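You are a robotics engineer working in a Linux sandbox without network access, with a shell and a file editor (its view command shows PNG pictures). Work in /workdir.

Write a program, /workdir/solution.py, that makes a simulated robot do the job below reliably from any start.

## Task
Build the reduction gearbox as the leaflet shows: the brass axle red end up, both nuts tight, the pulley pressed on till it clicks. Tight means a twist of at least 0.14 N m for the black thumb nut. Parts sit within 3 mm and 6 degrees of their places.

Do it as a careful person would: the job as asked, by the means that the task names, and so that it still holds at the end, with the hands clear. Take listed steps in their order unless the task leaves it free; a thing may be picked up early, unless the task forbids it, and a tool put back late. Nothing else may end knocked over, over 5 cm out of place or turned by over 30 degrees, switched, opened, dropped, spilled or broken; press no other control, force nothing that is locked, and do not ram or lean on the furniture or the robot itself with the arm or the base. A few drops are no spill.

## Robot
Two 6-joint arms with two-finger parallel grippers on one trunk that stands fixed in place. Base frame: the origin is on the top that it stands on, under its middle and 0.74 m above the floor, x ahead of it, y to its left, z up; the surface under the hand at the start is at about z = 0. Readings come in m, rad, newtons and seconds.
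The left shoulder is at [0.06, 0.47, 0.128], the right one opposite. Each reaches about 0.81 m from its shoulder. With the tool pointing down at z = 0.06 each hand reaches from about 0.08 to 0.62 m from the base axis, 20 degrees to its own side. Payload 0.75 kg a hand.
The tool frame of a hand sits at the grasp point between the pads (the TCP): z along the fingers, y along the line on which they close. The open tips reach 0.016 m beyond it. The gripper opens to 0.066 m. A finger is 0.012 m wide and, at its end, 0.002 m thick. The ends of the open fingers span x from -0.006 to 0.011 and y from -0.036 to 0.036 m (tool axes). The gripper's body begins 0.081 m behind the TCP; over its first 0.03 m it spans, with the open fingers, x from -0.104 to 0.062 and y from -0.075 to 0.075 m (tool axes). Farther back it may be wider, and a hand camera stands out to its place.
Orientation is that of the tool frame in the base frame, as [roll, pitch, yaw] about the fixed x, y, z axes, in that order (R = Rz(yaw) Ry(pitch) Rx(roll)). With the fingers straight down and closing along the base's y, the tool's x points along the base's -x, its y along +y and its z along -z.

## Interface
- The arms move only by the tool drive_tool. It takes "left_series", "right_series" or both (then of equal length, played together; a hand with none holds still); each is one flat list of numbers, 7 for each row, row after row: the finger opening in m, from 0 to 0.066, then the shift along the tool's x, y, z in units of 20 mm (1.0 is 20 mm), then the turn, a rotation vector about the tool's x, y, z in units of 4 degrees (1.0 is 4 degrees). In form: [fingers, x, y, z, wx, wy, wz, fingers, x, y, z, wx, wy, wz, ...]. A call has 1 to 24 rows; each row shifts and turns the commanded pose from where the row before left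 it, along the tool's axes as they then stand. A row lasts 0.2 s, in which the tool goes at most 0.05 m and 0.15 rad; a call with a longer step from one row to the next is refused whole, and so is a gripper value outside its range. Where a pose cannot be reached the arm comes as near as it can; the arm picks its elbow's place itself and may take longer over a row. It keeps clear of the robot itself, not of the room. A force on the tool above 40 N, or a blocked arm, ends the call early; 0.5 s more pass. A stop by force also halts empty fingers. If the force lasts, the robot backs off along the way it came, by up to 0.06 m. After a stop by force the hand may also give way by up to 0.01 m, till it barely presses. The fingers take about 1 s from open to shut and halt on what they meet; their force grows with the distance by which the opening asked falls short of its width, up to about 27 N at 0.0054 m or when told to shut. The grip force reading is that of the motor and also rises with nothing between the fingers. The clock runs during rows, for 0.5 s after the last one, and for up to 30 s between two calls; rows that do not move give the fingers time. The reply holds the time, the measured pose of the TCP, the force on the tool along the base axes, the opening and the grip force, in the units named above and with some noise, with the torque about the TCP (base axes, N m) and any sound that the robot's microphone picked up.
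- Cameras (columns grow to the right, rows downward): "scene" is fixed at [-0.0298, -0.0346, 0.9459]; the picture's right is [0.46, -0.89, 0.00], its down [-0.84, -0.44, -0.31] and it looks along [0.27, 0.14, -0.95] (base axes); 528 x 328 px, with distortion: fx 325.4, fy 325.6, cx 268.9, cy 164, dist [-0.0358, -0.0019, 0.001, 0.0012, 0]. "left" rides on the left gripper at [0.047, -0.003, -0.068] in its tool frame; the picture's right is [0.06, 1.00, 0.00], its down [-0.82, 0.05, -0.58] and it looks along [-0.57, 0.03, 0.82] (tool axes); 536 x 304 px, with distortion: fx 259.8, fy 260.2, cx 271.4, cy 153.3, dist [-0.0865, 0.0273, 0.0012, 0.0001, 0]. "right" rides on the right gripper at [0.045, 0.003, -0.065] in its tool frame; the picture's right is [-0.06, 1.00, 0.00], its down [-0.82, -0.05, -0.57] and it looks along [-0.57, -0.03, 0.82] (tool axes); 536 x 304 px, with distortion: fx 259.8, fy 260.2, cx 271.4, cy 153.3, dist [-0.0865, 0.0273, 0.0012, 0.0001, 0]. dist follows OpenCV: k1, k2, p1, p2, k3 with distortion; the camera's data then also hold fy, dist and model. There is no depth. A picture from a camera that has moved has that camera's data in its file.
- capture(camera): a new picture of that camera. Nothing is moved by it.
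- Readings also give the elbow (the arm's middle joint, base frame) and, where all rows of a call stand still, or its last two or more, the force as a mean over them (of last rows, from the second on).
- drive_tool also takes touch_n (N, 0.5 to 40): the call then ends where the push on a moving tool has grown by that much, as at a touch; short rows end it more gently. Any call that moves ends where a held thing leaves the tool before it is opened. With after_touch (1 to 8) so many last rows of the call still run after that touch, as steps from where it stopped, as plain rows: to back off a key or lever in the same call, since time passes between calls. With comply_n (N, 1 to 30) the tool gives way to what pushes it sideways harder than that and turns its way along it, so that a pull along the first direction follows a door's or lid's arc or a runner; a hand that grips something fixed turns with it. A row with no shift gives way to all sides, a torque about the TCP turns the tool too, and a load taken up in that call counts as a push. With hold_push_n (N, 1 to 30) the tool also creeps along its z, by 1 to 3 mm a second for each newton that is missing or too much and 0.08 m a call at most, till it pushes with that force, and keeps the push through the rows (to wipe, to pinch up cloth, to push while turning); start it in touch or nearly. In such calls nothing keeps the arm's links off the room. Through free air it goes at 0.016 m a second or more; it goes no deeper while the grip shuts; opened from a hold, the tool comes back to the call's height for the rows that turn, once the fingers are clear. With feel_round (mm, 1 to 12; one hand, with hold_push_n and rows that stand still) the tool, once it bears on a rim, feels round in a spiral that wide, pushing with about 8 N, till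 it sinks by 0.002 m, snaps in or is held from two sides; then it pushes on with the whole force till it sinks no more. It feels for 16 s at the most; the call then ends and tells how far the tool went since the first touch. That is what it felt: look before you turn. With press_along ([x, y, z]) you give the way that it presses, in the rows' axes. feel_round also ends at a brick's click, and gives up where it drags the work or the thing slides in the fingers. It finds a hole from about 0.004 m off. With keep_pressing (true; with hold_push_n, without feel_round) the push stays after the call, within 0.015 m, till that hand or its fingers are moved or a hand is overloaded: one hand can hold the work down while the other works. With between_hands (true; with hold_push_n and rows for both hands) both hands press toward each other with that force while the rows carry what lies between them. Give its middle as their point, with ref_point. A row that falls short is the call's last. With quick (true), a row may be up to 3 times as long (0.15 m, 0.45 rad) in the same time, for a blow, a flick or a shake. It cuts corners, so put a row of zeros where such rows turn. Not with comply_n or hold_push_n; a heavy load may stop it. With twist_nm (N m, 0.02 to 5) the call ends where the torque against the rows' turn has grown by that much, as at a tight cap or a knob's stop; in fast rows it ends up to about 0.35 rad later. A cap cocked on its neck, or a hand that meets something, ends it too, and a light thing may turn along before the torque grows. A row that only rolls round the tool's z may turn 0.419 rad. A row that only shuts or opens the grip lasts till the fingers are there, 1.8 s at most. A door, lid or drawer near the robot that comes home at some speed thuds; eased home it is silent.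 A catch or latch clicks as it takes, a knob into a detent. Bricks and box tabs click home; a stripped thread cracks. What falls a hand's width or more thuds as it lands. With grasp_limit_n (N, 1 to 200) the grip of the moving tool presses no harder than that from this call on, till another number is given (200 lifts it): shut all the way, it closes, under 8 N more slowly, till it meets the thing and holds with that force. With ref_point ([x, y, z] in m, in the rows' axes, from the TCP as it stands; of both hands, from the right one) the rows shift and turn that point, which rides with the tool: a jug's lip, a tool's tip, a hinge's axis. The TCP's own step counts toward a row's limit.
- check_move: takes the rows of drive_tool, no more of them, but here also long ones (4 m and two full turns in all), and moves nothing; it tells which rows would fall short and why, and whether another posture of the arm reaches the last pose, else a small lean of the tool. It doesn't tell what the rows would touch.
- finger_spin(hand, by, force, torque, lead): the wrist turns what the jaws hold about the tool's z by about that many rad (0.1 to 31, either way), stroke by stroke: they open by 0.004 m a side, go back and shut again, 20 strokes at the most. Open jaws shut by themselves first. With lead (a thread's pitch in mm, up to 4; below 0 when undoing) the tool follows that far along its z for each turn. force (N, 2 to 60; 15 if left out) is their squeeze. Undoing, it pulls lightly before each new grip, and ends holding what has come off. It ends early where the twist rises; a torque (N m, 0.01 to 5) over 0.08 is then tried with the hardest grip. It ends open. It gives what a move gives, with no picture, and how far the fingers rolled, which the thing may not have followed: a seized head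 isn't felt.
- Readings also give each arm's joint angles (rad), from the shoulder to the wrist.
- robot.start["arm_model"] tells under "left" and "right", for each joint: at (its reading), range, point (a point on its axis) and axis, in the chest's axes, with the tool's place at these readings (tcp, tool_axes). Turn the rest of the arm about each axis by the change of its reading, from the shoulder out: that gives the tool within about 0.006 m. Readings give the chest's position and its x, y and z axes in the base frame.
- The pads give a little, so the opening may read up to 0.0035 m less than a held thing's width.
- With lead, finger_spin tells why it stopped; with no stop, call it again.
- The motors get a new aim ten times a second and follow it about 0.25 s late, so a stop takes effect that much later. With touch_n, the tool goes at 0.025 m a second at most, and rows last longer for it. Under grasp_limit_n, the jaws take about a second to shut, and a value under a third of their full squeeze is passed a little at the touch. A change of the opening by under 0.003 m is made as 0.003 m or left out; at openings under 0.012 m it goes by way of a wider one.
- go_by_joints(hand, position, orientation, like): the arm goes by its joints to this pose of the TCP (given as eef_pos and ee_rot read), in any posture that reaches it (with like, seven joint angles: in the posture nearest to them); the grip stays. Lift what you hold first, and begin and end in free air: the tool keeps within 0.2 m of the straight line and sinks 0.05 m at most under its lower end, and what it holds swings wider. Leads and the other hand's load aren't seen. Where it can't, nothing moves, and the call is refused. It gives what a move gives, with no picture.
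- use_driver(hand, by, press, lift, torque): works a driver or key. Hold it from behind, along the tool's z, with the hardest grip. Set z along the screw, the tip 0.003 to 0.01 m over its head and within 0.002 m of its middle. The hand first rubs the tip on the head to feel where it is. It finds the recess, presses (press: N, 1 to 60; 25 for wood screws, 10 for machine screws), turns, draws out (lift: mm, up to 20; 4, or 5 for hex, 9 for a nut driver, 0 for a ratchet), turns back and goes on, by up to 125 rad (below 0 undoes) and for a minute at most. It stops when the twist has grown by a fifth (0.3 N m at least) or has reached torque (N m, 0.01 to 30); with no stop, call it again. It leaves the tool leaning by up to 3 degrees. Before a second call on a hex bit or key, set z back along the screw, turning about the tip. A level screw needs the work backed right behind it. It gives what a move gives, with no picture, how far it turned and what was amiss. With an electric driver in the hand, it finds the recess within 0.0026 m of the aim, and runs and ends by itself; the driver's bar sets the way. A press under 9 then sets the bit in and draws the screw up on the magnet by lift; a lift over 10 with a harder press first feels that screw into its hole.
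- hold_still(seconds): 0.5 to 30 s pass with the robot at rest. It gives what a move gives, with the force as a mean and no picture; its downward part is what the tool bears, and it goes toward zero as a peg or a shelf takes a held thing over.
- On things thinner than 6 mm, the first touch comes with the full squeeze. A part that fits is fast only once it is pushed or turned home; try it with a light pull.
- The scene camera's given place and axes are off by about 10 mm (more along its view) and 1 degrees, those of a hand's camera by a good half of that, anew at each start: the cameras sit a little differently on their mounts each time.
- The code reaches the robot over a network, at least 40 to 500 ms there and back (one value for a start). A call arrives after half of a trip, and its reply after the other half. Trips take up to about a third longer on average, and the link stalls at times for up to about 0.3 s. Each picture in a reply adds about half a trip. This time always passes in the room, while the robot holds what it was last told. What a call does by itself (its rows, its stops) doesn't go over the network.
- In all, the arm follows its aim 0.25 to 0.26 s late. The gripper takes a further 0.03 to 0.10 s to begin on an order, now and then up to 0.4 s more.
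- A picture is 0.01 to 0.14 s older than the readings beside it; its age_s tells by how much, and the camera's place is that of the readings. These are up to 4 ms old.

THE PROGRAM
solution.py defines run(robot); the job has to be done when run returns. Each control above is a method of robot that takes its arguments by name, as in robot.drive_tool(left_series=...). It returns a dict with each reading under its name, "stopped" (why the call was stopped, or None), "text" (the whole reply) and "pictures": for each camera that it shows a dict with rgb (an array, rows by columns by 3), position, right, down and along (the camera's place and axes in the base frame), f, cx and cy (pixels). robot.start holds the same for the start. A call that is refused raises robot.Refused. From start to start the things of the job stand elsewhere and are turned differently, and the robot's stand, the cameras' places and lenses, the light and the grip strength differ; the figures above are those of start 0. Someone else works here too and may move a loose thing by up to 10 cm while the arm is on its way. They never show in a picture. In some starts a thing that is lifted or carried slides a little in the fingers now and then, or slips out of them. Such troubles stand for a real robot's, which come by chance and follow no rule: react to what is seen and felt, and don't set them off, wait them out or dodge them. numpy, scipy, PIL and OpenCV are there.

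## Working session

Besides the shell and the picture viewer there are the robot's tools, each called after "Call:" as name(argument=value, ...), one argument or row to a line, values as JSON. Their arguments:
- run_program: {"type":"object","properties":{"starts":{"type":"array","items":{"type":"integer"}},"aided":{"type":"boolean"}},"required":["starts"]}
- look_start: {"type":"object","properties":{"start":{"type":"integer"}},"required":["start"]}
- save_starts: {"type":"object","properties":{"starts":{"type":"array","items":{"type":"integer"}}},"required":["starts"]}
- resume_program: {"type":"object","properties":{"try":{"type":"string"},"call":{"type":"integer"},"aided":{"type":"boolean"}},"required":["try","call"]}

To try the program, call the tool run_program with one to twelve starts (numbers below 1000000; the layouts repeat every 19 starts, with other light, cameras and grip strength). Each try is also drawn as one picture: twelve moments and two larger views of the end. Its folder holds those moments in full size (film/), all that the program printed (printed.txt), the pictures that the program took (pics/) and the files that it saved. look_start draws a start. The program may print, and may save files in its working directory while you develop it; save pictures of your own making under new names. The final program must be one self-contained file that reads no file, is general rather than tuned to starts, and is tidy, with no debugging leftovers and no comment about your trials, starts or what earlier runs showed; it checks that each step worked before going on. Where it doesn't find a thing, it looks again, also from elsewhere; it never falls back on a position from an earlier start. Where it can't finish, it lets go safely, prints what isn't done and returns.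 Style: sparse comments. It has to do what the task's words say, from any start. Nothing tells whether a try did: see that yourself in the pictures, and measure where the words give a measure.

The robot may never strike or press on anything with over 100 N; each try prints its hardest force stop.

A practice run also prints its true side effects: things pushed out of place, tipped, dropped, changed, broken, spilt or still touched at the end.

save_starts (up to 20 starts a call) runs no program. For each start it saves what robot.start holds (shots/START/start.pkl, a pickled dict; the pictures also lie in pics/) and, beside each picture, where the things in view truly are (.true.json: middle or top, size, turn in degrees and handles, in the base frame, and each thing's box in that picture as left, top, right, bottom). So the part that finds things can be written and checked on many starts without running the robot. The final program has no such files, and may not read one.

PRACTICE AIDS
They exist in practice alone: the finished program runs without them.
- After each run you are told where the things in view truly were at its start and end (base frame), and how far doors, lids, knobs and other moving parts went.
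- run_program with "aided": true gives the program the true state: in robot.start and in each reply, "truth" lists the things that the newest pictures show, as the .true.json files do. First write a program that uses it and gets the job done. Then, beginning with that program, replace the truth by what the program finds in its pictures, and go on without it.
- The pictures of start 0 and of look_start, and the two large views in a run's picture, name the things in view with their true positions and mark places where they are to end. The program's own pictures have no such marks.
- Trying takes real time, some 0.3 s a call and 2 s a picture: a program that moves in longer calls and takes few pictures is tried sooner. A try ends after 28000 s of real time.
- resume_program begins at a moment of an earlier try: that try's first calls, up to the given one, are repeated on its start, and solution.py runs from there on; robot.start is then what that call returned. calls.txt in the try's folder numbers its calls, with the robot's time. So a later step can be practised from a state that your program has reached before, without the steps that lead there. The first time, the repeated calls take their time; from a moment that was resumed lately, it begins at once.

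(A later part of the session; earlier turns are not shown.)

Call:
run_program(
  starts=[0,1,3,5,6,9,10,16],
)

```text
start 0: the program ran to its end; ended at 446 s after 220 calls; force stops 0; side effects: none; picture: runs/051_start0/film.png
truly, at the start (base frame, m): gearbox bed middle [0.193, -0.076, 0.041], turned -177.0 degrees; pinion motor middle [0.263, 0.371, 0.018], turned -79.0 degrees; short collar middle [0.479, 0.175, 0.005], turned -52.0 degrees; white nylon gear middle [0.307, -0.212, 0.008], turned 140.0 degrees; yellow nylon gear middle [0.489, -0.007, 0.008], turned 86.0 degrees; green nylon gear middle [0.268, 0.138, 0.007], turned 87.0 degrees; bridge plate middle [0.415, 0.0, 0.015], turned -90.0 degrees; black thumb nut middle [0.488, -0.068, 0.006], turned 140.0 degrees; black thumb nut middle [0.263, 0.063, 0.006], turned -143.0 degrees; output pulley middle [0.235, -0.2, 0.007], turned 14.0 degrees; leaflet middle [0.634, 0.03, 0.133], turned -90.0 degrees; brass thumb nut middle [0.41, -0.334, 0.008], turned -90.0 degrees; long battery cell middle [0.227, -0.365, 0.012], turned -90.0 degrees; brass thumb nut middle [0.41, -0.39, 0.008], turned -90.0 degrees
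truly, at the end (base frame, m): 
motor: forced slip

start 1: the program ran to its end; ended at 1396 s after 824 calls; force stops 0; side effects: none; picture: runs/051_start1/film.png
truly, at the start (base frame, m): gearbox bed middle [0.311, -0.011, 0.041], turned -91.0 degrees; pinion motor middle [0.131, 0.037, 0.018], turned 87.0 degrees; short steel axle middle [0.23, 0.373, 0.031], turned -90.0 degrees; long output axle middle [0.23, 0.297, 0.037], turned -90.0 degrees; short collar middle [0.417, 0.178, 0.005], turned 9.0 degrees; long collar middle [0.224, 0.004, 0.009], turned 37.0 degrees; white nylon gear middle [0.189, 0.097, 0.008], turned 74.0 degrees; yellow nylon gear middle [0.389, 0.237, 0.008], turned 102.0 degrees; green nylon gear middle [0.14, 0.285, 0.007], turned 29.0 degrees; bridge plate middle [0.415, 0.05, 0.015], turned -90.0 degrees; black thumb nut middle [0.323, 0.2, 0.006], turned 33.0 degrees; black thumb nut middle [0.246, -0.047, 0.006], turned 142.0 degrees; output pulley middle [0.247, 0.21, 0.007], turned -18.0 degrees; tall spacer middle [0.345, -0.285, 0.014], turned -90.0 degrees; leaflet middle [0.61, 0.07, 0.133], turned -92.0 degrees; long battery cell middle [0.273, -0.315, 0.012], turned -90.0 degrees
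truly, at the end (base frame, m): gearbox bed middle [0.311, -0.011, 0.041], turned -91.0 degrees; pinion motor middle [0.312, 0.044, 0.024], turned -102.0 degrees; short steel axle middle [0.311, -0.019, 0.049], turned -21.0 degrees; short steel axle middle [0.311, 0.014, 0.049], turned -102.0 degrees; long output axle middle [0.311, -0.053, 0.055], turned -106.0 degrees; short collar middle [0.311, -0.019, 0.039], turned -161.0 degrees; long collar middle [0.31, -0.053, 0.043], turned -143.0 degrees; white nylon gear middle [0.27, 0.041, 0.022], turned 87.0 degrees; yellow nylon gear middle [0.389, 0.237, 0.008], turned 102.0 degrees; green nylon gear middle [0.14, 0.285, 0.007], turned 29.0 degrees; bridge plate middle [0.415, 0.05, 0.015], turned -90.0 degrees; black thumb nut middle [0.323, 0.2, 0.006], turned 33.0 degrees; black thumb nut middle [0.246, -0.047, 0.006], turned 142.0 degrees; output pulley middle [0.247, 0.21, 0.007], turned -18.0 degrees; robot chassis middle [0.31, -0.56, 0.042], turned -90.0 degrees; yellow drive motor middle [0.245, -0.415, 0.011], turned -90.0 degrees
motor: forced slip
motor: the motor is not where it was
steel axle: forced slip
long collar: forced slip
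short collar: forced slip
white gear: forced slip

start 3: the program ran to its end; ended at 1777 s after 2445 calls; force stops 0; side effects: none; picture: runs/051_start3/film.png
truly, at the start (base frame, m): gearbox bed middle [0.175, 0.011, 0.041], turned 17.0 degrees; pinion motor middle [0.266, 0.392, 0.018], turned -151.0 degrees; short collar middle [0.473, -0.029, 0.005], turned 48.0 degrees; white nylon gear middle [0.285, -0.165, 0.008], turned -148.0 degrees; yellow nylon gear middle [0.459, 0.149, 0.008], turned 34.0 degrees; green nylon gear middle [0.318, 0.211, 0.007], turned 100.0 degrees; bridge plate middle [0.415, 0.0, 0.015], turned -90.0 degrees; black thumb nut middle [0.313, -0.034, 0.006], turned 169.0 degrees; black thumb nut middle [0.246, 0.146, 0.006], turned -97.0 degrees; output pulley middle [0.354, -0.226, 0.007], turned -134.0 degrees; drive wheel middle [0.365, -0.46, 0.03], turned 90.0 degrees; brass thumb nut middle [0.41, -0.39, 0.008], turned -90.0 degrees; tall spacer middle [0.345, -0.385, 0.014], turned -90.0 degrees; robot chassis middle [0.31, -0.61, 0.042], turned -90.0 degrees; brass thumb nut middle [0.41, -0.334, 0.008], turned -90.0 degrees; tall spacer middle [0.345, -0.335, 0.014], turned -90.0 degrees
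truly, at the end (base frame, m): gearbox bed middle [0.175, 0.011, 0.041], turned 17.0 degrees; pinion motor middle [0.122, -0.006, 0.024], turned 175.0 degrees; short steel axle middle [0.151, 0.003, 0.049], turned 28.0 degrees; long output axle middle [0.216, 0.024, 0.055], turned -61.0 degrees; long collar middle [0.216, 0.024, 0.043], turned 119.0 degrees; white nylon gear middle [0.15, 0.003, 0.042], turned -177.0 degrees; yellow nylon gear middle [0.181, 0.013, 0.051], turned 48.0 degrees; green nylon gear middle [0.191, 0.02, 0.066], turned 98.0 degrees; bridge plate middle [0.415, 0.0, 0.015], turned -90.0 degrees; black thumb nut middle [0.313, -0.034, 0.006], turned 169.0 degrees; black thumb nut middle [0.246, 0.146, 0.006], turned -97.0 degrees; output pulley middle [0.354, -0.226, 0.007], turned -134.0 degrees; drive wheel middle [0.365, -0.46, 0.03], turned 90.0 degrees; yellow drive motor middle [0.245, -0.465, 0.011], turned -90.0 degrees; long battery cell middle [0.273, -0.365, 0.012], turned -90.0 degrees; tall spacer middle [0.345, -0.385, 0.014], turned -90.0 degrees
motor: forced slip
steel axle: forced slip
long collar: the long collar is not where it was
long collar: forced slip
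short collar: forced slip
white gear: forced slip
yellow gear: forced slip
green gear: forced slip

start 5: the program ran to its end; ended at 576 s after 321 calls; force stops 0; side effects: none; picture: runs/051_start5/film.png
truly, at the start (base frame, m): gearbox bed middle [0.2, 0.07, 0.041], turned -175.0 degrees; pinion motor middle [0.255, -0.092, 0.018], turned -25.0 degrees; short collar middle [0.464, 0.033, 0.005], turned -81.0 degrees; long collar middle [0.206, 0.007, 0.009], turned 156.0 degrees; white nylon gear middle [0.33, -0.175, 0.008], turned -179.0 degrees; yellow nylon gear middle [0.136, 0.169, 0.008], turned 30.0 degrees; green nylon gear middle [0.443, 0.345, 0.007], turned -53.0 degrees; bridge plate middle [0.415, 0.0, 0.015], turned -90.0 degrees; black thumb nut middle [0.353, -0.016, 0.006], turned 18.0 degrees; output pulley middle [0.192, -0.179, 0.007], turned 78.0 degrees; leaflet middle [0.627, 0.019, 0.133], turned -88.0 degrees; tall spacer middle [0.345, -0.335, 0.014], turned -90.0 degrees; brass thumb nut middle [0.41, -0.334, 0.008], turned -90.0 degrees; long battery cell middle [0.273, -0.365, 0.012], turned -90.0 degrees; long battery cell middle [0.227, -0.365, 0.012], turned -90.0 degrees
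truly, at the end (base frame, m): gearbox bed middle [0.2, 0.07, 0.041], turned -175.0 degrees; pinion motor middle [0.338, -0.033, 0.012], turned 45.0 degrees; short steel axle middle [0.23, 0.323, 0.031], turned -90.0 degrees; short steel axle middle [0.23, 0.285, 0.031], turned -90.0 degrees; long output axle middle [0.23, 0.247, 0.037], turned -90.0 degrees; long collar middle [0.206, 0.007, 0.009], turned 156.0 degrees; white nylon gear middle [0.33, -0.175, 0.008], turned -179.0 degrees; yellow nylon gear middle [0.136, 0.169, 0.008], turned 30.0 degrees; green nylon gear middle [0.443, 0.345, 0.007], turned -53.0 degrees; bridge plate middle [0.415, 0.0, 0.015], turned -90.0 degrees; black thumb nut middle [0.434, -0.166, 0.006], turned 81.0 degrees; black thumb nut middle [0.354, -0.016, 0.006], turned 18.0 degrees; output pulley middle [0.192, -0.179, 0.007], turned 78.0 degrees; drive wheel middle [0.365, -0.46, 0.03], turned 90.0 degrees; yellow drive motor middle [0.245, -0.465, 0.011], turned -90.0 degrees; long battery cell middle [0.273, -0.365, 0.012], turned -90.0 degrees
motor: forced slip
motor: the motor is out of reach
motor: the motor is out of reach
motor: the motor is out of reach
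motor: the motor is out of reach
motor: the motor is out of reach
motor: the motor is out of reach
motor: the motor is out of reach
motor: the motor is out of reach
motor: the motor is out of reach
motor: the motor is out of reach
motor: the motor is out of reach
motor: the motor is out of reach
motor: the motor is out of reach

start 6: the program ran to its end; ended at 977 s after 524 calls; force stops 0; side effects: none; picture: runs/051_start6/film.png
truly, at the start (base frame, m): gearbox bed middle [0.16, 0.133, 0.041], turned 117.0 degrees; pinion motor middle [0.283, -0.013, 0.018], turned -123.0 degrees; long collar middle [0.305, 0.04, 0.009], turned -62.0 degrees; white nylon gear middle [0.331, 0.097, 0.008], turned 73.0 degrees; yellow nylon gear middle [0.401, 0.218, 0.008], turned 174.0 degrees; green nylon gear middle [0.444, 0.393, 0.007], turned -30.0 degrees; bridge plate middle [0.415, 0.05, 0.015], turned -90.0 degrees; black thumb nut middle [0.27, 0.097, 0.006], turned 92.0 degrees; black thumb nut middle [0.23, -0.023, 0.006], turned 108.0 degrees; output pulley middle [0.47, 0.101, 0.007], turned 11.0 degrees; drive wheel middle [0.365, -0.41, 0.03], turned 90.0 degrees; robot chassis middle [0.31, -0.56, 0.042], turned -90.0 degrees; brass thumb nut middle [0.41, -0.34, 0.008], turned -90.0 degrees; tall spacer middle [0.345, -0.335, 0.014], turned -90.0 degrees; yellow drive motor middle [0.245, -0.415, 0.011], turned -90.0 degrees; brass thumb nut middle [0.41, -0.284, 0.008], turned -90.0 degrees
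truly, at the end (base frame, m): gearbox bed middle [0.16, 0.133, 0.041], turned 117.0 degrees; pinion motor middle [0.185, 0.083, 0.024], turned -55.0 degrees; short steel axle middle [0.156, 0.14, 0.049], turned -97.0 degrees; short steel axle middle [0.171, 0.111, 0.049], turned -107.0 degrees; long output axle middle [0.14, 0.17, 0.055], turned -127.0 degrees; long collar middle [0.239, 0.066, 0.006], turned 37.0 degrees; white nylon gear middle [0.337, 0.194, 0.008], turned 75.0 degrees; yellow nylon gear middle [0.401, 0.218, 0.008], turned 174.0 degrees; green nylon gear middle [0.444, 0.393, 0.007], turned -30.0 degrees; bridge plate middle [0.415, 0.05, 0.015], turned -90.0 degrees; black thumb nut middle [0.27, 0.097, 0.006], turned 92.0 degrees; black thumb nut middle [0.23, -0.023, 0.006], turned 108.0 degrees; output pulley middle [0.47, 0.101, 0.007], turned 11.0 degrees; robot chassis middle [0.31, -0.56, 0.042], turned -90.0 degrees; yellow drive motor middle [0.245, -0.415, 0.011], turned -90.0 degrees; drive wheel middle [0.365, -0.41, 0.03], turned 90.0 degrees
motor: forced slip
steel axle: forced slip
long collar: forced slip
long collar: the long collar is out of reach
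long collar: the long collar is out of reach
long collar: the long collar is out of reach
long collar: the long collar is out of reach
long collar: the long collar is out of reach
long collar: the long collar is out of reach
long collar: the long collar is out of reach
long collar: the long collar is out of reach
long collar: the long collar is out of reach
long collar: the long collar is out of reach
long collar: the long collar is out of reach
long collar: the long collar is out of reach
long collar: the long collar is out of reach

start 9: the program ran to its end; ended at 2088 s after 1277 calls; force stops 0; side effects: none; picture: runs/051_start9/film.png
truly, at the start (base frame, m): gearbox bed middle [0.199, 0.077, 0.041], turned -69.0 degrees; pinion motor middle [0.491, 0.154, 0.018], turned 142.0 degrees; short collar middle [0.405, 0.202, 0.005], turned 6.0 degrees; white nylon gear middle [0.281, -0.212, 0.008], turned 17.0 degrees; yellow nylon gear middle [0.051, 0.131, 0.008], turned 26.0 degrees; green nylon gear middle [0.401, 0.27, 0.007], turned 61.0 degrees; bridge plate middle [0.415, 0.05, 0.015], turned -90.0 degrees; black thumb nut middle [0.366, 0.142, 0.006], turned 106.0 degrees; black thumb nut middle [0.349, -0.067, 0.006], turned -59.0 degrees; output pulley middle [0.342, 0.087, 0.007], turned -123.0 degrees; drive wheel middle [0.365, -0.41, 0.03], turned 90.0 degrees; robot chassis middle [0.31, -0.56, 0.042], turned -90.0 degrees; brass thumb nut middle [0.41, -0.34, 0.008], turned -90.0 degrees; tall spacer middle [0.345, -0.335, 0.014], turned -90.0 degrees; yellow drive motor middle [0.245, -0.415, 0.011], turned -90.0 degrees; brass thumb nut middle [0.41, -0.284, 0.008], turned -90.0 degrees
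truly, at the end (base frame, m): gearbox bed middle [0.2, 0.077, 0.041], turned -69.0 degrees; pinion motor middle [0.18, 0.129, 0.024], turned -60.0 degrees; short steel axle middle [0.202, 0.07, 0.049], turned -38.0 degrees; short steel axle middle [0.191, 0.101, 0.049], turned -101.0 degrees; white nylon gear middle [0.191, 0.101, 0.042], turned -106.0 degrees; yellow nylon gear middle [0.203, 0.07, 0.051], turned -43.0 degrees; green nylon gear middle [0.215, 0.038, 0.059], turned 2.0 degrees; bridge plate middle [0.2, 0.077, 0.07], turned -69.0 degrees; black thumb nut middle [0.17, 0.156, 0.079], turned -62.0 degrees; black thumb nut middle [0.229, -0.001, 0.079], turned 105.0 degrees; output pulley middle [0.215, 0.038, 0.084], turned -144.0 degrees; robot chassis middle [0.31, -0.56, 0.042], turned -90.0 degrees; yellow drive motor middle [0.245, -0.415, 0.011], turned -90.0 degrees; drive wheel middle [0.365, -0.41, 0.03], turned 90.0 degrees; tall spacer middle [0.345, -0.335, 0.014], turned -90.0 degrees; long battery cell middle [0.273, -0.315, 0.012], turned -90.0 degrees
motor: forced slip
brass axle: forced slip
long collar: forced slip
short collar: forced slip
white gear: forced slip
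yellow gear: forced slip
yellow gear: the part slipped out of the fingers
green gear: forced slip
bridge plate: forced slip
bridge plate: the part slipped out of the fingers
thumb nut: forced slip
thumb nut: forced slip
pulley: forced slip

start 10: the program ran to its end; ended at 920 s after 602 calls; force stops 0; side effects: none; picture: runs/051_start10/film.png
truly, at the start (base frame, m): gearbox bed middle [0.256, -0.061, 0.041], turned 82.0 degrees; pinion motor middle [0.107, 0.164, 0.018], turned 169.0 degrees; short collar middle [0.256, 0.138, 0.005], turned -122.0 degrees; white nylon gear middle [0.155, -0.149, 0.008], turned -119.0 degrees; yellow nylon gear middle [0.426, -0.035, 0.008], turned 61.0 degrees; green nylon gear middle [0.365, 0.113, 0.007], turned 79.0 degrees; bridge plate middle [0.365, -0.05, 0.015], turned -90.0 degrees; black thumb nut middle [0.137, -0.022, 0.006], turned 74.0 degrees; black thumb nut middle [0.19, 0.136, 0.006], turned -64.0 degrees; output pulley middle [0.25, -0.279, 0.007], turned -150.0 degrees; leaflet middle [0.573, -0.004, 0.133], turned -89.0 degrees; tall spacer middle [0.295, -0.385, 0.014], turned -90.0 degrees; brass thumb nut middle [0.36, -0.384, 0.008], turned -90.0 degrees
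truly, at the end (base frame, m): gearbox bed middle [0.256, -0.061, 0.041], turned 82.0 degrees; pinion motor middle [0.249, -0.116, 0.024], turned -30.0 degrees; short steel axle middle [0.253, -0.086, 0.049], turned 22.0 degrees; short steel axle middle [0.257, -0.054, 0.049], turned 66.0 degrees; long output axle middle [0.263, -0.02, 0.055], turned -89.0 degrees; long collar middle [0.215, -0.037, 0.007], turned 2.0 degrees; white nylon gear middle [0.155, -0.149, 0.008], turned -119.0 degrees; yellow nylon gear middle [0.426, -0.035, 0.008], turned 61.0 degrees; green nylon gear middle [0.365, 0.113, 0.007], turned 79.0 degrees; bridge plate middle [0.365, -0.05, 0.015], turned -90.0 degrees; black thumb nut middle [0.137, -0.022, 0.006], turned 74.0 degrees; black thumb nut middle [0.19, 0.136, 0.006], turned -64.0 degrees; output pulley middle [0.25, -0.279, 0.007], turned -150.0 degrees; drive wheel middle [0.315, -0.51, 0.03], turned 90.0 degrees; tall spacer middle [0.295, -0.435, 0.014], turned -90.0 degrees; long battery cell middle [0.223, -0.415, 0.012], turned -90.0 degrees
motor: forced slip
steel axle: forced slip
long collar: forced slip
long collar: the long collar is out of reach
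long collar: the long collar is out of reach
long collar: the long collar is out of reach
long collar: the long collar is out of reach
long collar: the long collar is out of reach
long collar: the long collar is out of reach
long collar: the long collar is out of reach
long collar: the long collar is out of reach
long collar: the long collar is out of reach
long collar: the long collar is out of reach
long collar: the long collar is out of reach
long collar: the long collar is out of reach
long collar: the long collar is out of reach

start 16: the program ran to its end; ended at 1096 s after 704 calls; force stops 0; side effects: none; picture: runs/051_start16/film.png
truly, at the start (base frame, m): gearbox bed middle [0.271, 0.149, 0.041], turned -84.0 degrees; pinion motor middle [0.11, -0.055, 0.018], turned 171.0 degrees; short steel axle middle [0.18, 0.273, 0.031], turned -90.0 degrees; short steel axle middle [0.18, 0.235, 0.031], turned -90.0 degrees; long output axle middle [0.18, 0.197, 0.037], turned -90.0 degrees; short collar middle [0.178, -0.072, 0.005], turned -58.0 degrees; long collar middle [0.222, -0.107, 0.009], turned 164.0 degrees; white nylon gear middle [0.162, -0.177, 0.008], turned 55.0 degrees; yellow nylon gear middle [0.363, 0.152, 0.008], turned 1.0 degrees; green nylon gear middle [0.154, 0.113, 0.007], turned -148.0 degrees; bridge plate middle [0.363, -0.05, 0.015], turned -92.0 degrees; black thumb nut middle [0.272, -0.019, 0.006], turned 76.0 degrees; black thumb nut middle [0.343, -0.202, 0.006], turned -26.0 degrees; output pulley middle [0.263, -0.236, 0.007], turned 115.0 degrees; leaflet middle [0.551, -0.032, 0.133], turned -88.0 degrees; brass thumb nut middle [0.36, -0.384, 0.008], turned -90.0 degrees
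truly, at the end (base frame, m): gearbox bed middle [0.272, 0.149, 0.041], turned -84.0 degrees; pinion motor middle [0.266, 0.204, 0.024], turned -24.0 degrees; short steel axle middle [0.272, 0.142, 0.049], turned 52.0 degrees; short steel axle middle [0.269, 0.174, 0.049], turned -9.0 degrees; long output axle middle [0.276, 0.107, 0.055], turned -85.0 degrees; short collar middle [0.236, 0.042, 0.007], turned -152.0 degrees; long collar middle [0.276, 0.107, 0.043], turned -138.0 degrees; white nylon gear middle [0.162, -0.177, 0.008], turned 55.0 degrees; yellow nylon gear middle [0.363, 0.152, 0.008], turned 1.0 degrees; green nylon gear middle [0.154, 0.113, 0.007], turned -148.0 degrees; bridge plate middle [0.363, -0.05, 0.015], turned -92.0 degrees; black thumb nut middle [0.272, -0.019, 0.006], turned 76.0 degrees; black thumb nut middle [0.343, -0.202, 0.006], turned -26.0 degrees; output pulley middle [0.263, -0.236, 0.007], turned 115.0 degrees; drive wheel middle [0.315, -0.51, 0.03], turned 90.0 degrees; tall spacer middle [0.295, -0.435, 0.014], turned -90.0 degrees
motor: forced slip
steel axle: forced slip
long collar: forced slip
short collar: forced slip
short collar: the short collar is out of reach
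short collar: the short collar is out of reach
short collar: the short collar is out of reach
short collar: the short collar is out of reach
short collar: the short collar is out of reach
short collar: the short collar is out of reach
short collar: the short collar is out of reach
short collar: the short collar is out of reach
short collar: the short collar is out of reach
short collar: the short collar is out of reach
short collar: the short collar is out of reach
short collar: the short collar is out of reach
short collar: the short collar is out of reach
```

```bash
cd /workdir && wc -l src/*.py && sed -n 1,330p src/g_job.py
```

```text
    95 src/a_geo.py
   210 src/b_shapes.py
   357 src/c_vision.py
   262 src/d_arm.py
    51 src/e_calib.py
   196 src/f_world.py
  1072 src/g_job.py
  2243 total


# ---------------------------------------------------------------- moving and looking

CRUISE = 112.
PARKED = 210, 0, 0, 220
YAWS = np.radians(np.arange(0, 360, 15))


class Scout:
    """Moves the hands about the table and finds the things on it."""

    def __init__(self, robot):
        self.robot = robot
        self.arms = [Arm(robot, side) for side in ('right', 'left')]
        self.room = Room(self.arms)
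        self.views = []
        self.bed = self.load = self.hold = None

    def move(self, T, step=30.):
        self.follow(self.arm.line(T, step))

    def follow(self, path, learn=True):
        if not self.arm.track(path, learn):
            raise Trouble(f'the {self.arm.side} hand was stopped: {self.arm.reply["stopped"]}')

    def bulk(self, T):
        """Points on the hand and on its load."""
        load = [apply(self.hold, self.load.shape.points)] if self.load else []
        return apply(T, np.vstack([*hand_points(round(self.arm.gap)), *load]))

    def raised(self, T, height=CRUISE):
        return shift(0, 0, max(0, height - self.bulk(T)[:, 2].min())) @ T

    def hazard(self, q):
        """By how much the arm and its load come nearer to anything than they should on their way."""
        T = self.arm.pose(q)
        points = self.bulk(T)
        margins = self.room.margins(self.arm, T, round(self.arm.gap), [self.load])
        return max(0, 12 - min(self.room.clearance(points, [self.load]), points[:, 2].min()), -margins.min(),
                   5 * (T[2, 3] < 125 and self.arm.cramped(T)))

    def unease(self, T):
        return self.hazard(self.arm.joints(T)) + max(6, self.room.strain(self.arm, T))

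    def travel(self, T):
        """Goes over everything to T. A load stays close above the table as far as its way is open."""
        arm = self.arm
        if self.load and self.bulk(arm.pose())[:, 2].min() < 60:
            path = arm.line(frame(T[:3, :3], (*T[:2, 3], arm.pose()[2, 3])), 25)
            free = list(itertools.takewhile(lambda q: not self.hazard(q), path))
            if len(free) > 2 or len(free) == len(path):
                self.follow(free)
            if len(free) == len(path):
                return self.move(T, 20)
        start, end = self.raised(arm.pose()), self.raised(T)
        if start[2, 3] > arm.pose()[2, 3] + 5:
            self.move(start, 20)
        best = np.inf, None
        for bow in range(0, 200, 30):
            path = arm.line(end, 35, bow=bow)
            best = min(best, (sum(self.hazard(q) ** 2 for q in path[:-1]) + bow / 3, path), key=lambda route: route[0])
            if best[0] <= bow / 3 + 10:
                break
        trace('  route', bow, best[0], 'start', self.hazard(arm.q), 'max', max(map(self.hazard, best[1])), 'end', self.hazard(best[1][-1])) if bow or self.hazard(best[1][-1]) else None  # dev
        if max(map(self.hazard, best[1])) > self.hazard(arm.q) + 15:
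            raise NoWay(f'the {arm.side} hand has no free way')
        self.follow(best[1])
        if end[2, 3] > T[2, 3]:
            self.move(T, 20)

    def settle(self, T, tolerance):
        """Brings the fingertips close to their place at T."""
        arm, tips = self.arm, np.array([0, 0, TIP])
        self.move(T, 10)
        for attempt in range(4):
            miss = apply(arm.pose(), tips) - apply(T, tips)
            if norm(miss * [1, 1, 0.5]) < tolerance or norm(arm.force) > 12 or attempt == 3:
                break
            self.follow([arm.finely(T, tips, 1.5)], learn=norm(miss) < 6 and apply(T, tips)[2] > 2)
        trace('settled', attempt, miss, self.arm.force)  # dev
        if norm(miss) > tolerance + 6 or norm(arm.force) > 12:
            raise Trouble(f'the {arm.side} hand does not get to its place')

    def park(self):
        self.travel(self.arm.polar(*PARKED))

    def use(self, arm):
        if arm is not self.arm:
            self.park()
            self.arm = arm

    def look(self):
        view = self.arm.look()
        if self.load:
            self.load.pose = view.tool @ self.hold
        return view

    def lookout(self, arm, point, distance, yaws, lean, aheads):
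        """The best (cost, pose) for a look at a point that lies so far beyond the hand and to its camera's side."""
        poses = []
        for yaw, tried, ahead in itertools.product(yaws, (-25, -15, -5, 5, 15), aheads):
            R = tool_down(yaw, radians(tried))
            poses.append((abs(tried - lean) / 10 + abs(ahead - aheads[0]) / 50 + abs(wrap(yaw - yaws[0], pi)),
                          frame(R, point - R @ [ahead, 0, distance])))
        return self.room.best_pose(arm, poses, round(arm.gap), [self.load])

    def look_at(self, point, distance, yaws, lean=0., aheads=(-20,), arms=(), limit=30.):
        """A picture of a point by the handiest of these arms, or None where it is out of reach."""
        options = [(*self.lookout(arm, point, distance, yaws, lean, aheads), arm) for arm in arms or [self.arm]]
        cost, T, arm = min(options, key=lambda option: option[0] + 2 * (option[2] is not self.arm))
        if cost > limit:
            return None
        with suppress(NoWay):
            self.use(arm)
            self.travel(self.raised(T) if self.load else T)
            return self.look()

    @staticmethod
    def doubt(view, pose, times):
        return ON_TABLE + own_axes(view.arm.wobble(view.q), pose) * times ** 2

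    # ------------------------------------------------------------ the survey

    def sweep(self, arms, height):
        for arm in arms:
            for spot in SURVEY:
                self.use(arm)
                try:
                    self.travel(arm.polar(*spot, height))
                except Trouble:
                    continue
                yield self.look()

    def survey(self):
        """Calibrates both arms and their cameras, and maps the table."""
        for self.arm in self.arms[::-1]:
            self.arm.sync()
            self.arm.mount = View(self.robot.start['pictures'][self.arm.side], self.arm).fit_mount()[0]
            self.move(self.arm.polar(*PARKED), 40)
        for height in (200, 245):
            self.views += self.sweep(self.arms, height)
            sightings = self.make_map()
            if all(len(self.room.all(kind)) == count for kind, count in LOOSE.items()):
                break
        if not self.room.all('rack'):
            raise Impasse('the bed, the bridge plate or the rack was not found')
        bridge, rack = self.room.all('bridge plate') + self.room.all('rack')
        axles = {x: Thing(kind, rack.pose @ shift(x, 0, 4)) for x, kind in SLOTS.items()}
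        self.room.things += axles.values()
        for arm in self.arms[::-1]:
            self.use(arm)
            to_bed, to_bridge = (norm(thing.pose[:3, 3] - arm.shoulder) for thing in (self.bed, bridge))
            sightings += self.circle_round((self.bed if to_bed < to_bridge + 60 else bridge).pose[:3, 3])
        self.calibrate(sightings)
        self.room.furnish(bridge)
        for x, axle in axles.items():
            axle.pose = axle.home = rack.pose @ shift(x, 0, 4)
        for kind, count in LOOSE.items():
            for _ in range(count - len(self.room.all(kind))):
                self.room.things.append(Thing(kind, self.bed.pose))
                self.room.things[-1].lost = True
        for arm in self.arms: trace('calib', arm.side, np.degrees(arm.errors), untwist(arm.offset) * [1, 1, 1, 57, 57, 57])  # dev
        for thing in self.room.things: trace('  found', thing.kind, thing.pose[:2, 3], sum(s[1] is thing for s in sightings))  # dev

    def calibrate(self, sightings):
        calibrate(sightings)
        for view in self.views:
            view.prepare()

    def make_map(self):
        for arm in self.arms:
            own = [view.fit_mount() for view in self.views[::2] if view.arm is arm]
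            twists = [untwist(mount @ inv(arm.mount)) for mount, fit in own if fit.support > 0.85]
            arm.mount = twist(np.median(twists or [np.zeros(6)], 0)) @ arm.mount
        for view in self.views:
            view.prepare()
        beds, bridges = gather(self.views, 'bed', 0, 8, 0.6), gather(self.views, 'bridge plate', REST_HEIGHT, 8, 0.6)
        if not beds or not bridges:
            return []
        self.bed = beds[0][0]
        self.room.things, sightings = [self.bed, bridges[0][0]], beds[0][1] + bridges[0][1]
        self.calibrate(sightings)
        self.room.furnish(bridges[0][0])
        for kind, count in LOOSE.items():
            groups = gather(self.views, kind, 0, 1.5, 0.5, self.room.things)
            for thing, seen in [group for group in groups if self.room.ours(group[0].pose)][:count]:
                self.room.things.append(thing)
                sightings += seen
        self.calibrate(sightings)
        return sightings

    def circle_round(self, point):
        """Looks at a place with the wrist turned several ways."""
        outward, sightings = atan2(*(point - self.arm.shoulder)[1::-1]), []
        for turn, lean in ((-130, -10), (-70, 5), (0, 15), (70, -15), (130, 0)):
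            try:
                view = self.look_at(point, 140, [outward + radians(turn)], lean, (20, -15, 55), limit=8)
            except Trouble:
                continue
            for thing in self.room.things if view else []:
                others = self.room.near(thing)
                if 'axle' not in thing.kind and norm(thing.pose[:3, 3] - view.eye) < 350 \
                        and view.outline(thing.shape, thing.pose, others)[1] > (0.9 if thing.shape.round else 0.4):
                    fit = view.match(thing.shape, thing.pose, (7, 7, 0), self.doubt(view, thing.pose, 5), others)
                    if fit.support > 0.6:
                        sightings.append((view, thing, fit))
        return sightings

    # ------------------------------------------------------------ things that are gone from their places

    def find(self, thing):
        """Looks for a thing where it was last seen, then all over the table, and then again less strictly."""
        arms = [self.arm] if self.load else sorted(self.arms, key=lambda arm: arm is not self.arm)
        hints = [(thing.kind, thing.home)] if 'axle' in thing.kind else []
        for height, least in ((190, 1.25 if hints else 1.1 * (thing.shape.radius < 40)), (150, 0)):
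            tried = []
            nearby = (self.look_at(thing.pose[:3, 3] + [x, y, 0], height, YAWS[::2] + pi / 2 * bool(y), arms=arms)
                      for x, y in ((0, 0), (-70, 0), (70, 0), (0, -70), (0, 70)))
            for view in filter(None, itertools.chain(nearby, self.sweep(arms, height + 10))):
                for _, form, pose in self.candidates(view, thing, hints)[:2]:
                    if all(apart(pose, other) > 12 for other in tried) and (self.room.ours(pose) or not least):
                        tried.append(pose)
                        if self.examine(thing, form, pose, arms, least):
                            return
        raise Impasse(f'the {thing.kind} was not found')

    def candidates(self, view, thing, hints):
        """Where and how a thing may be, by a picture and by (form, pose) hints: (merit, form, pose), the best first."""
        known, found = self.room.known(thing), []
        if thing is self.bed:
            hints = [*hints, ('bed', view.hunt(thing.shape, level(thing.pose, 0), 100, known))]
        for form, pose in hints:
            if view.outline(thing.shaped(form), pose, known)[1] > 0.5:
                fit = view.match(thing.shaped(form), pose, (4, 4, 0), self.doubt(view, pose, 1.5), known)
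                found.append((0.9 * fit.support, form, level(fit.pose, pose[2, 3])))
        floors = {'bed': [0], 'bridge plate': [0, REST_HEIGHT]}.get(thing.kind, [0, BED_HEIGHT])
        for form, floor in itertools.product([way + thing.kind for way in ('', 'lying ', 'upturned ')], floors):
            if form not in SHAPES:
                continue
            for merit, fit in sight(view, thing.shaped(form), floor, 1.5, known, 5, thing.pose):
                pose, merit = level(fit.pose, floor), merit * min(1, 1.1 - abs(fit.pose[2, 3] - floor) / 20)
                borne = self.bed.covers(level(pose, 10)) if floor == BED_HEIGHT else self.room.open_table(pose)
                if merit > 0.42 and borne and \
                        (form == thing.kind or self.earlier(SHAPES[form], pose) < 0.7 * fit.support):
                    found.append((merit, form, pose))

        def vacant(form, pose):
            if 'axle' in form:
                return not any(other.covers(pose, -1) for other in (known if form == thing.kind else [self.bed]))
            return not any(other.covers(pose) for other in known)

        found = sorted((item for item in found if item[0] > 0.42
                        and (vacant(*item[1:]) or apart(item[2], thing.home) < 8)), key=lambda item: -item[0])
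        trace('search', thing.kind, [(round(m, 2), f, p[:3, 3].round(), round(heading(p), 2)) for m, f, p in found], 'true', true_of(thing.kind, thing.pose), view=view, fits=[(SHAPES[f], p, known) for m, f, p in found])  # dev
        return found

    def earlier(self, shape, pose):
        """How well a shape fits that place in the survey's pictures, from before anything was dropped."""
        views = sorted((view for view in self.views if view.outline(shape, pose, ())[1] > 0.8),
                       key=lambda view: norm(view.eye - pose[:3, 3]))
        return np.median([view.match(shape, pose, (3, 3, 0), self.doubt(view, pose, 1.5)).support
                          for view in views[:3]] or [0])

    def examine(self, thing, form, place, arms, least):
        """Looks closely at a place from several sides; the thing is there if two good looks agree."""
        seen, pairs = [], []
        for turn in (pi / 2, pi / 4, 0):
            yaws = YAWS[::2] + heading(place) + turn
            view = self.look_at(place[:3, 3], 110 + thing.shape.radius / 2, yaws, arms=arms)
            new = self.candidates(view, thing, [(form, place)]) if view else []
            pairs += [(a[0] + b[0], *max(a, b, key=lambda item: item[0])[1:]) for a in new for b in seen
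                      if a[1] == b[1] and norm(a[2][:3, 3] - b[2][:3, 3]) < 6 and a[0] + b[0] > least]
            seen += new
            if any(merit > 1.4 for merit, _, _ in pairs) or not seen and turn < pi / 2:
                break
        if pairs:
            thing.become(*max(pairs, key=lambda pair: pair[0])[1:])
        return bool(pairs)


# ---------------------------------------------------------------- taking and laying down

class Grip(NamedTuple):
    """How a part is held: its width there, the heights of the fingertips and of the grip's top, and where along it."""
    width: float
    tips: float
    top: float
    along: float = 0.


class Step(NamedTuple):
    """A part's place along the bed, and its foot's height when seated, when let go and when it first meets the bed."""
    kind: str
    x: float
    seat: float
    low: float
    mouth: float


GRIPS = {
    'motor': Grip(24, 8, 27), 'steel axle': Grip(6, 26, 48), 'brass axle': Grip(6, 28, 50),
    'long collar': Grip(13, 3, 18), 'short collar': Grip(13, 1.2, 9),
    'white gear': Grip(18, 7.2, 16), 'yellow gear': Grip(18, 7.2, 16), 'green gear': Grip(16, 7.2, 14),
    'bridge plate': Grip(24, -2, 6), 'thumb nut': Grip(22, 2.5, 12), 'pulley': Grip(34, 2, 14),
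    'lying motor': Grip(24, 3, 21, 1),
    'lying steel axle': Grip(6, -0.7, 6, 8), 'lying brass axle': Grip(6, -0.7, 6, 4),
    'lying long collar': Grip(13, 0.5, 12, 2), 'lying short collar': Grip(13, 0.5, 12),
    'lying thumb nut': Grip(22, 3, 19), 'lying pulley': Grip(34, 8, 26),
    'upturned white gear': Grip(43.2, 5, 20), 'upturned yellow gear': Grip(48, 5, 20),
    'upturned green gear': Grip(52.8, 3, 18),
    'upturned thumb nut': Grip(22, 0.5, 9), 'upturned pulley': Grip(34, 1, 14),
}
STEPS = [
    Step('motor', POCKET, 6, 15.5, 22),
    Step('steel axle', FIRST, 22, 22, 34),
    Step('steel axle', MIDDLE, 22, 22, 34),
    Step('brass axle', OUTPUT, 22, 22, 34),
    Step('long collar', OUTPUT, 34, 34, 88),
    Step('short collar', MIDDLE, 34, 34, 76),
    Step('white gear', FIRST, 34, 34, 76),
    Step('yellow gear', MIDDLE, 43, 43, 76),
    Step('green gear', OUTPUT, 52, 52, 88),
    Step('bridge plate', 0, 67, 67, 88),
    Step('thumb nut', POSTS[0], 73, 78, 81),
    Step('thumb nut', POSTS[1], 73, 78, 81),
    Step('pulley', OUTPUT, 77, 77, 88),
]
TWO_WAY = 'steel axle', 'long collar', 'short collar'
```

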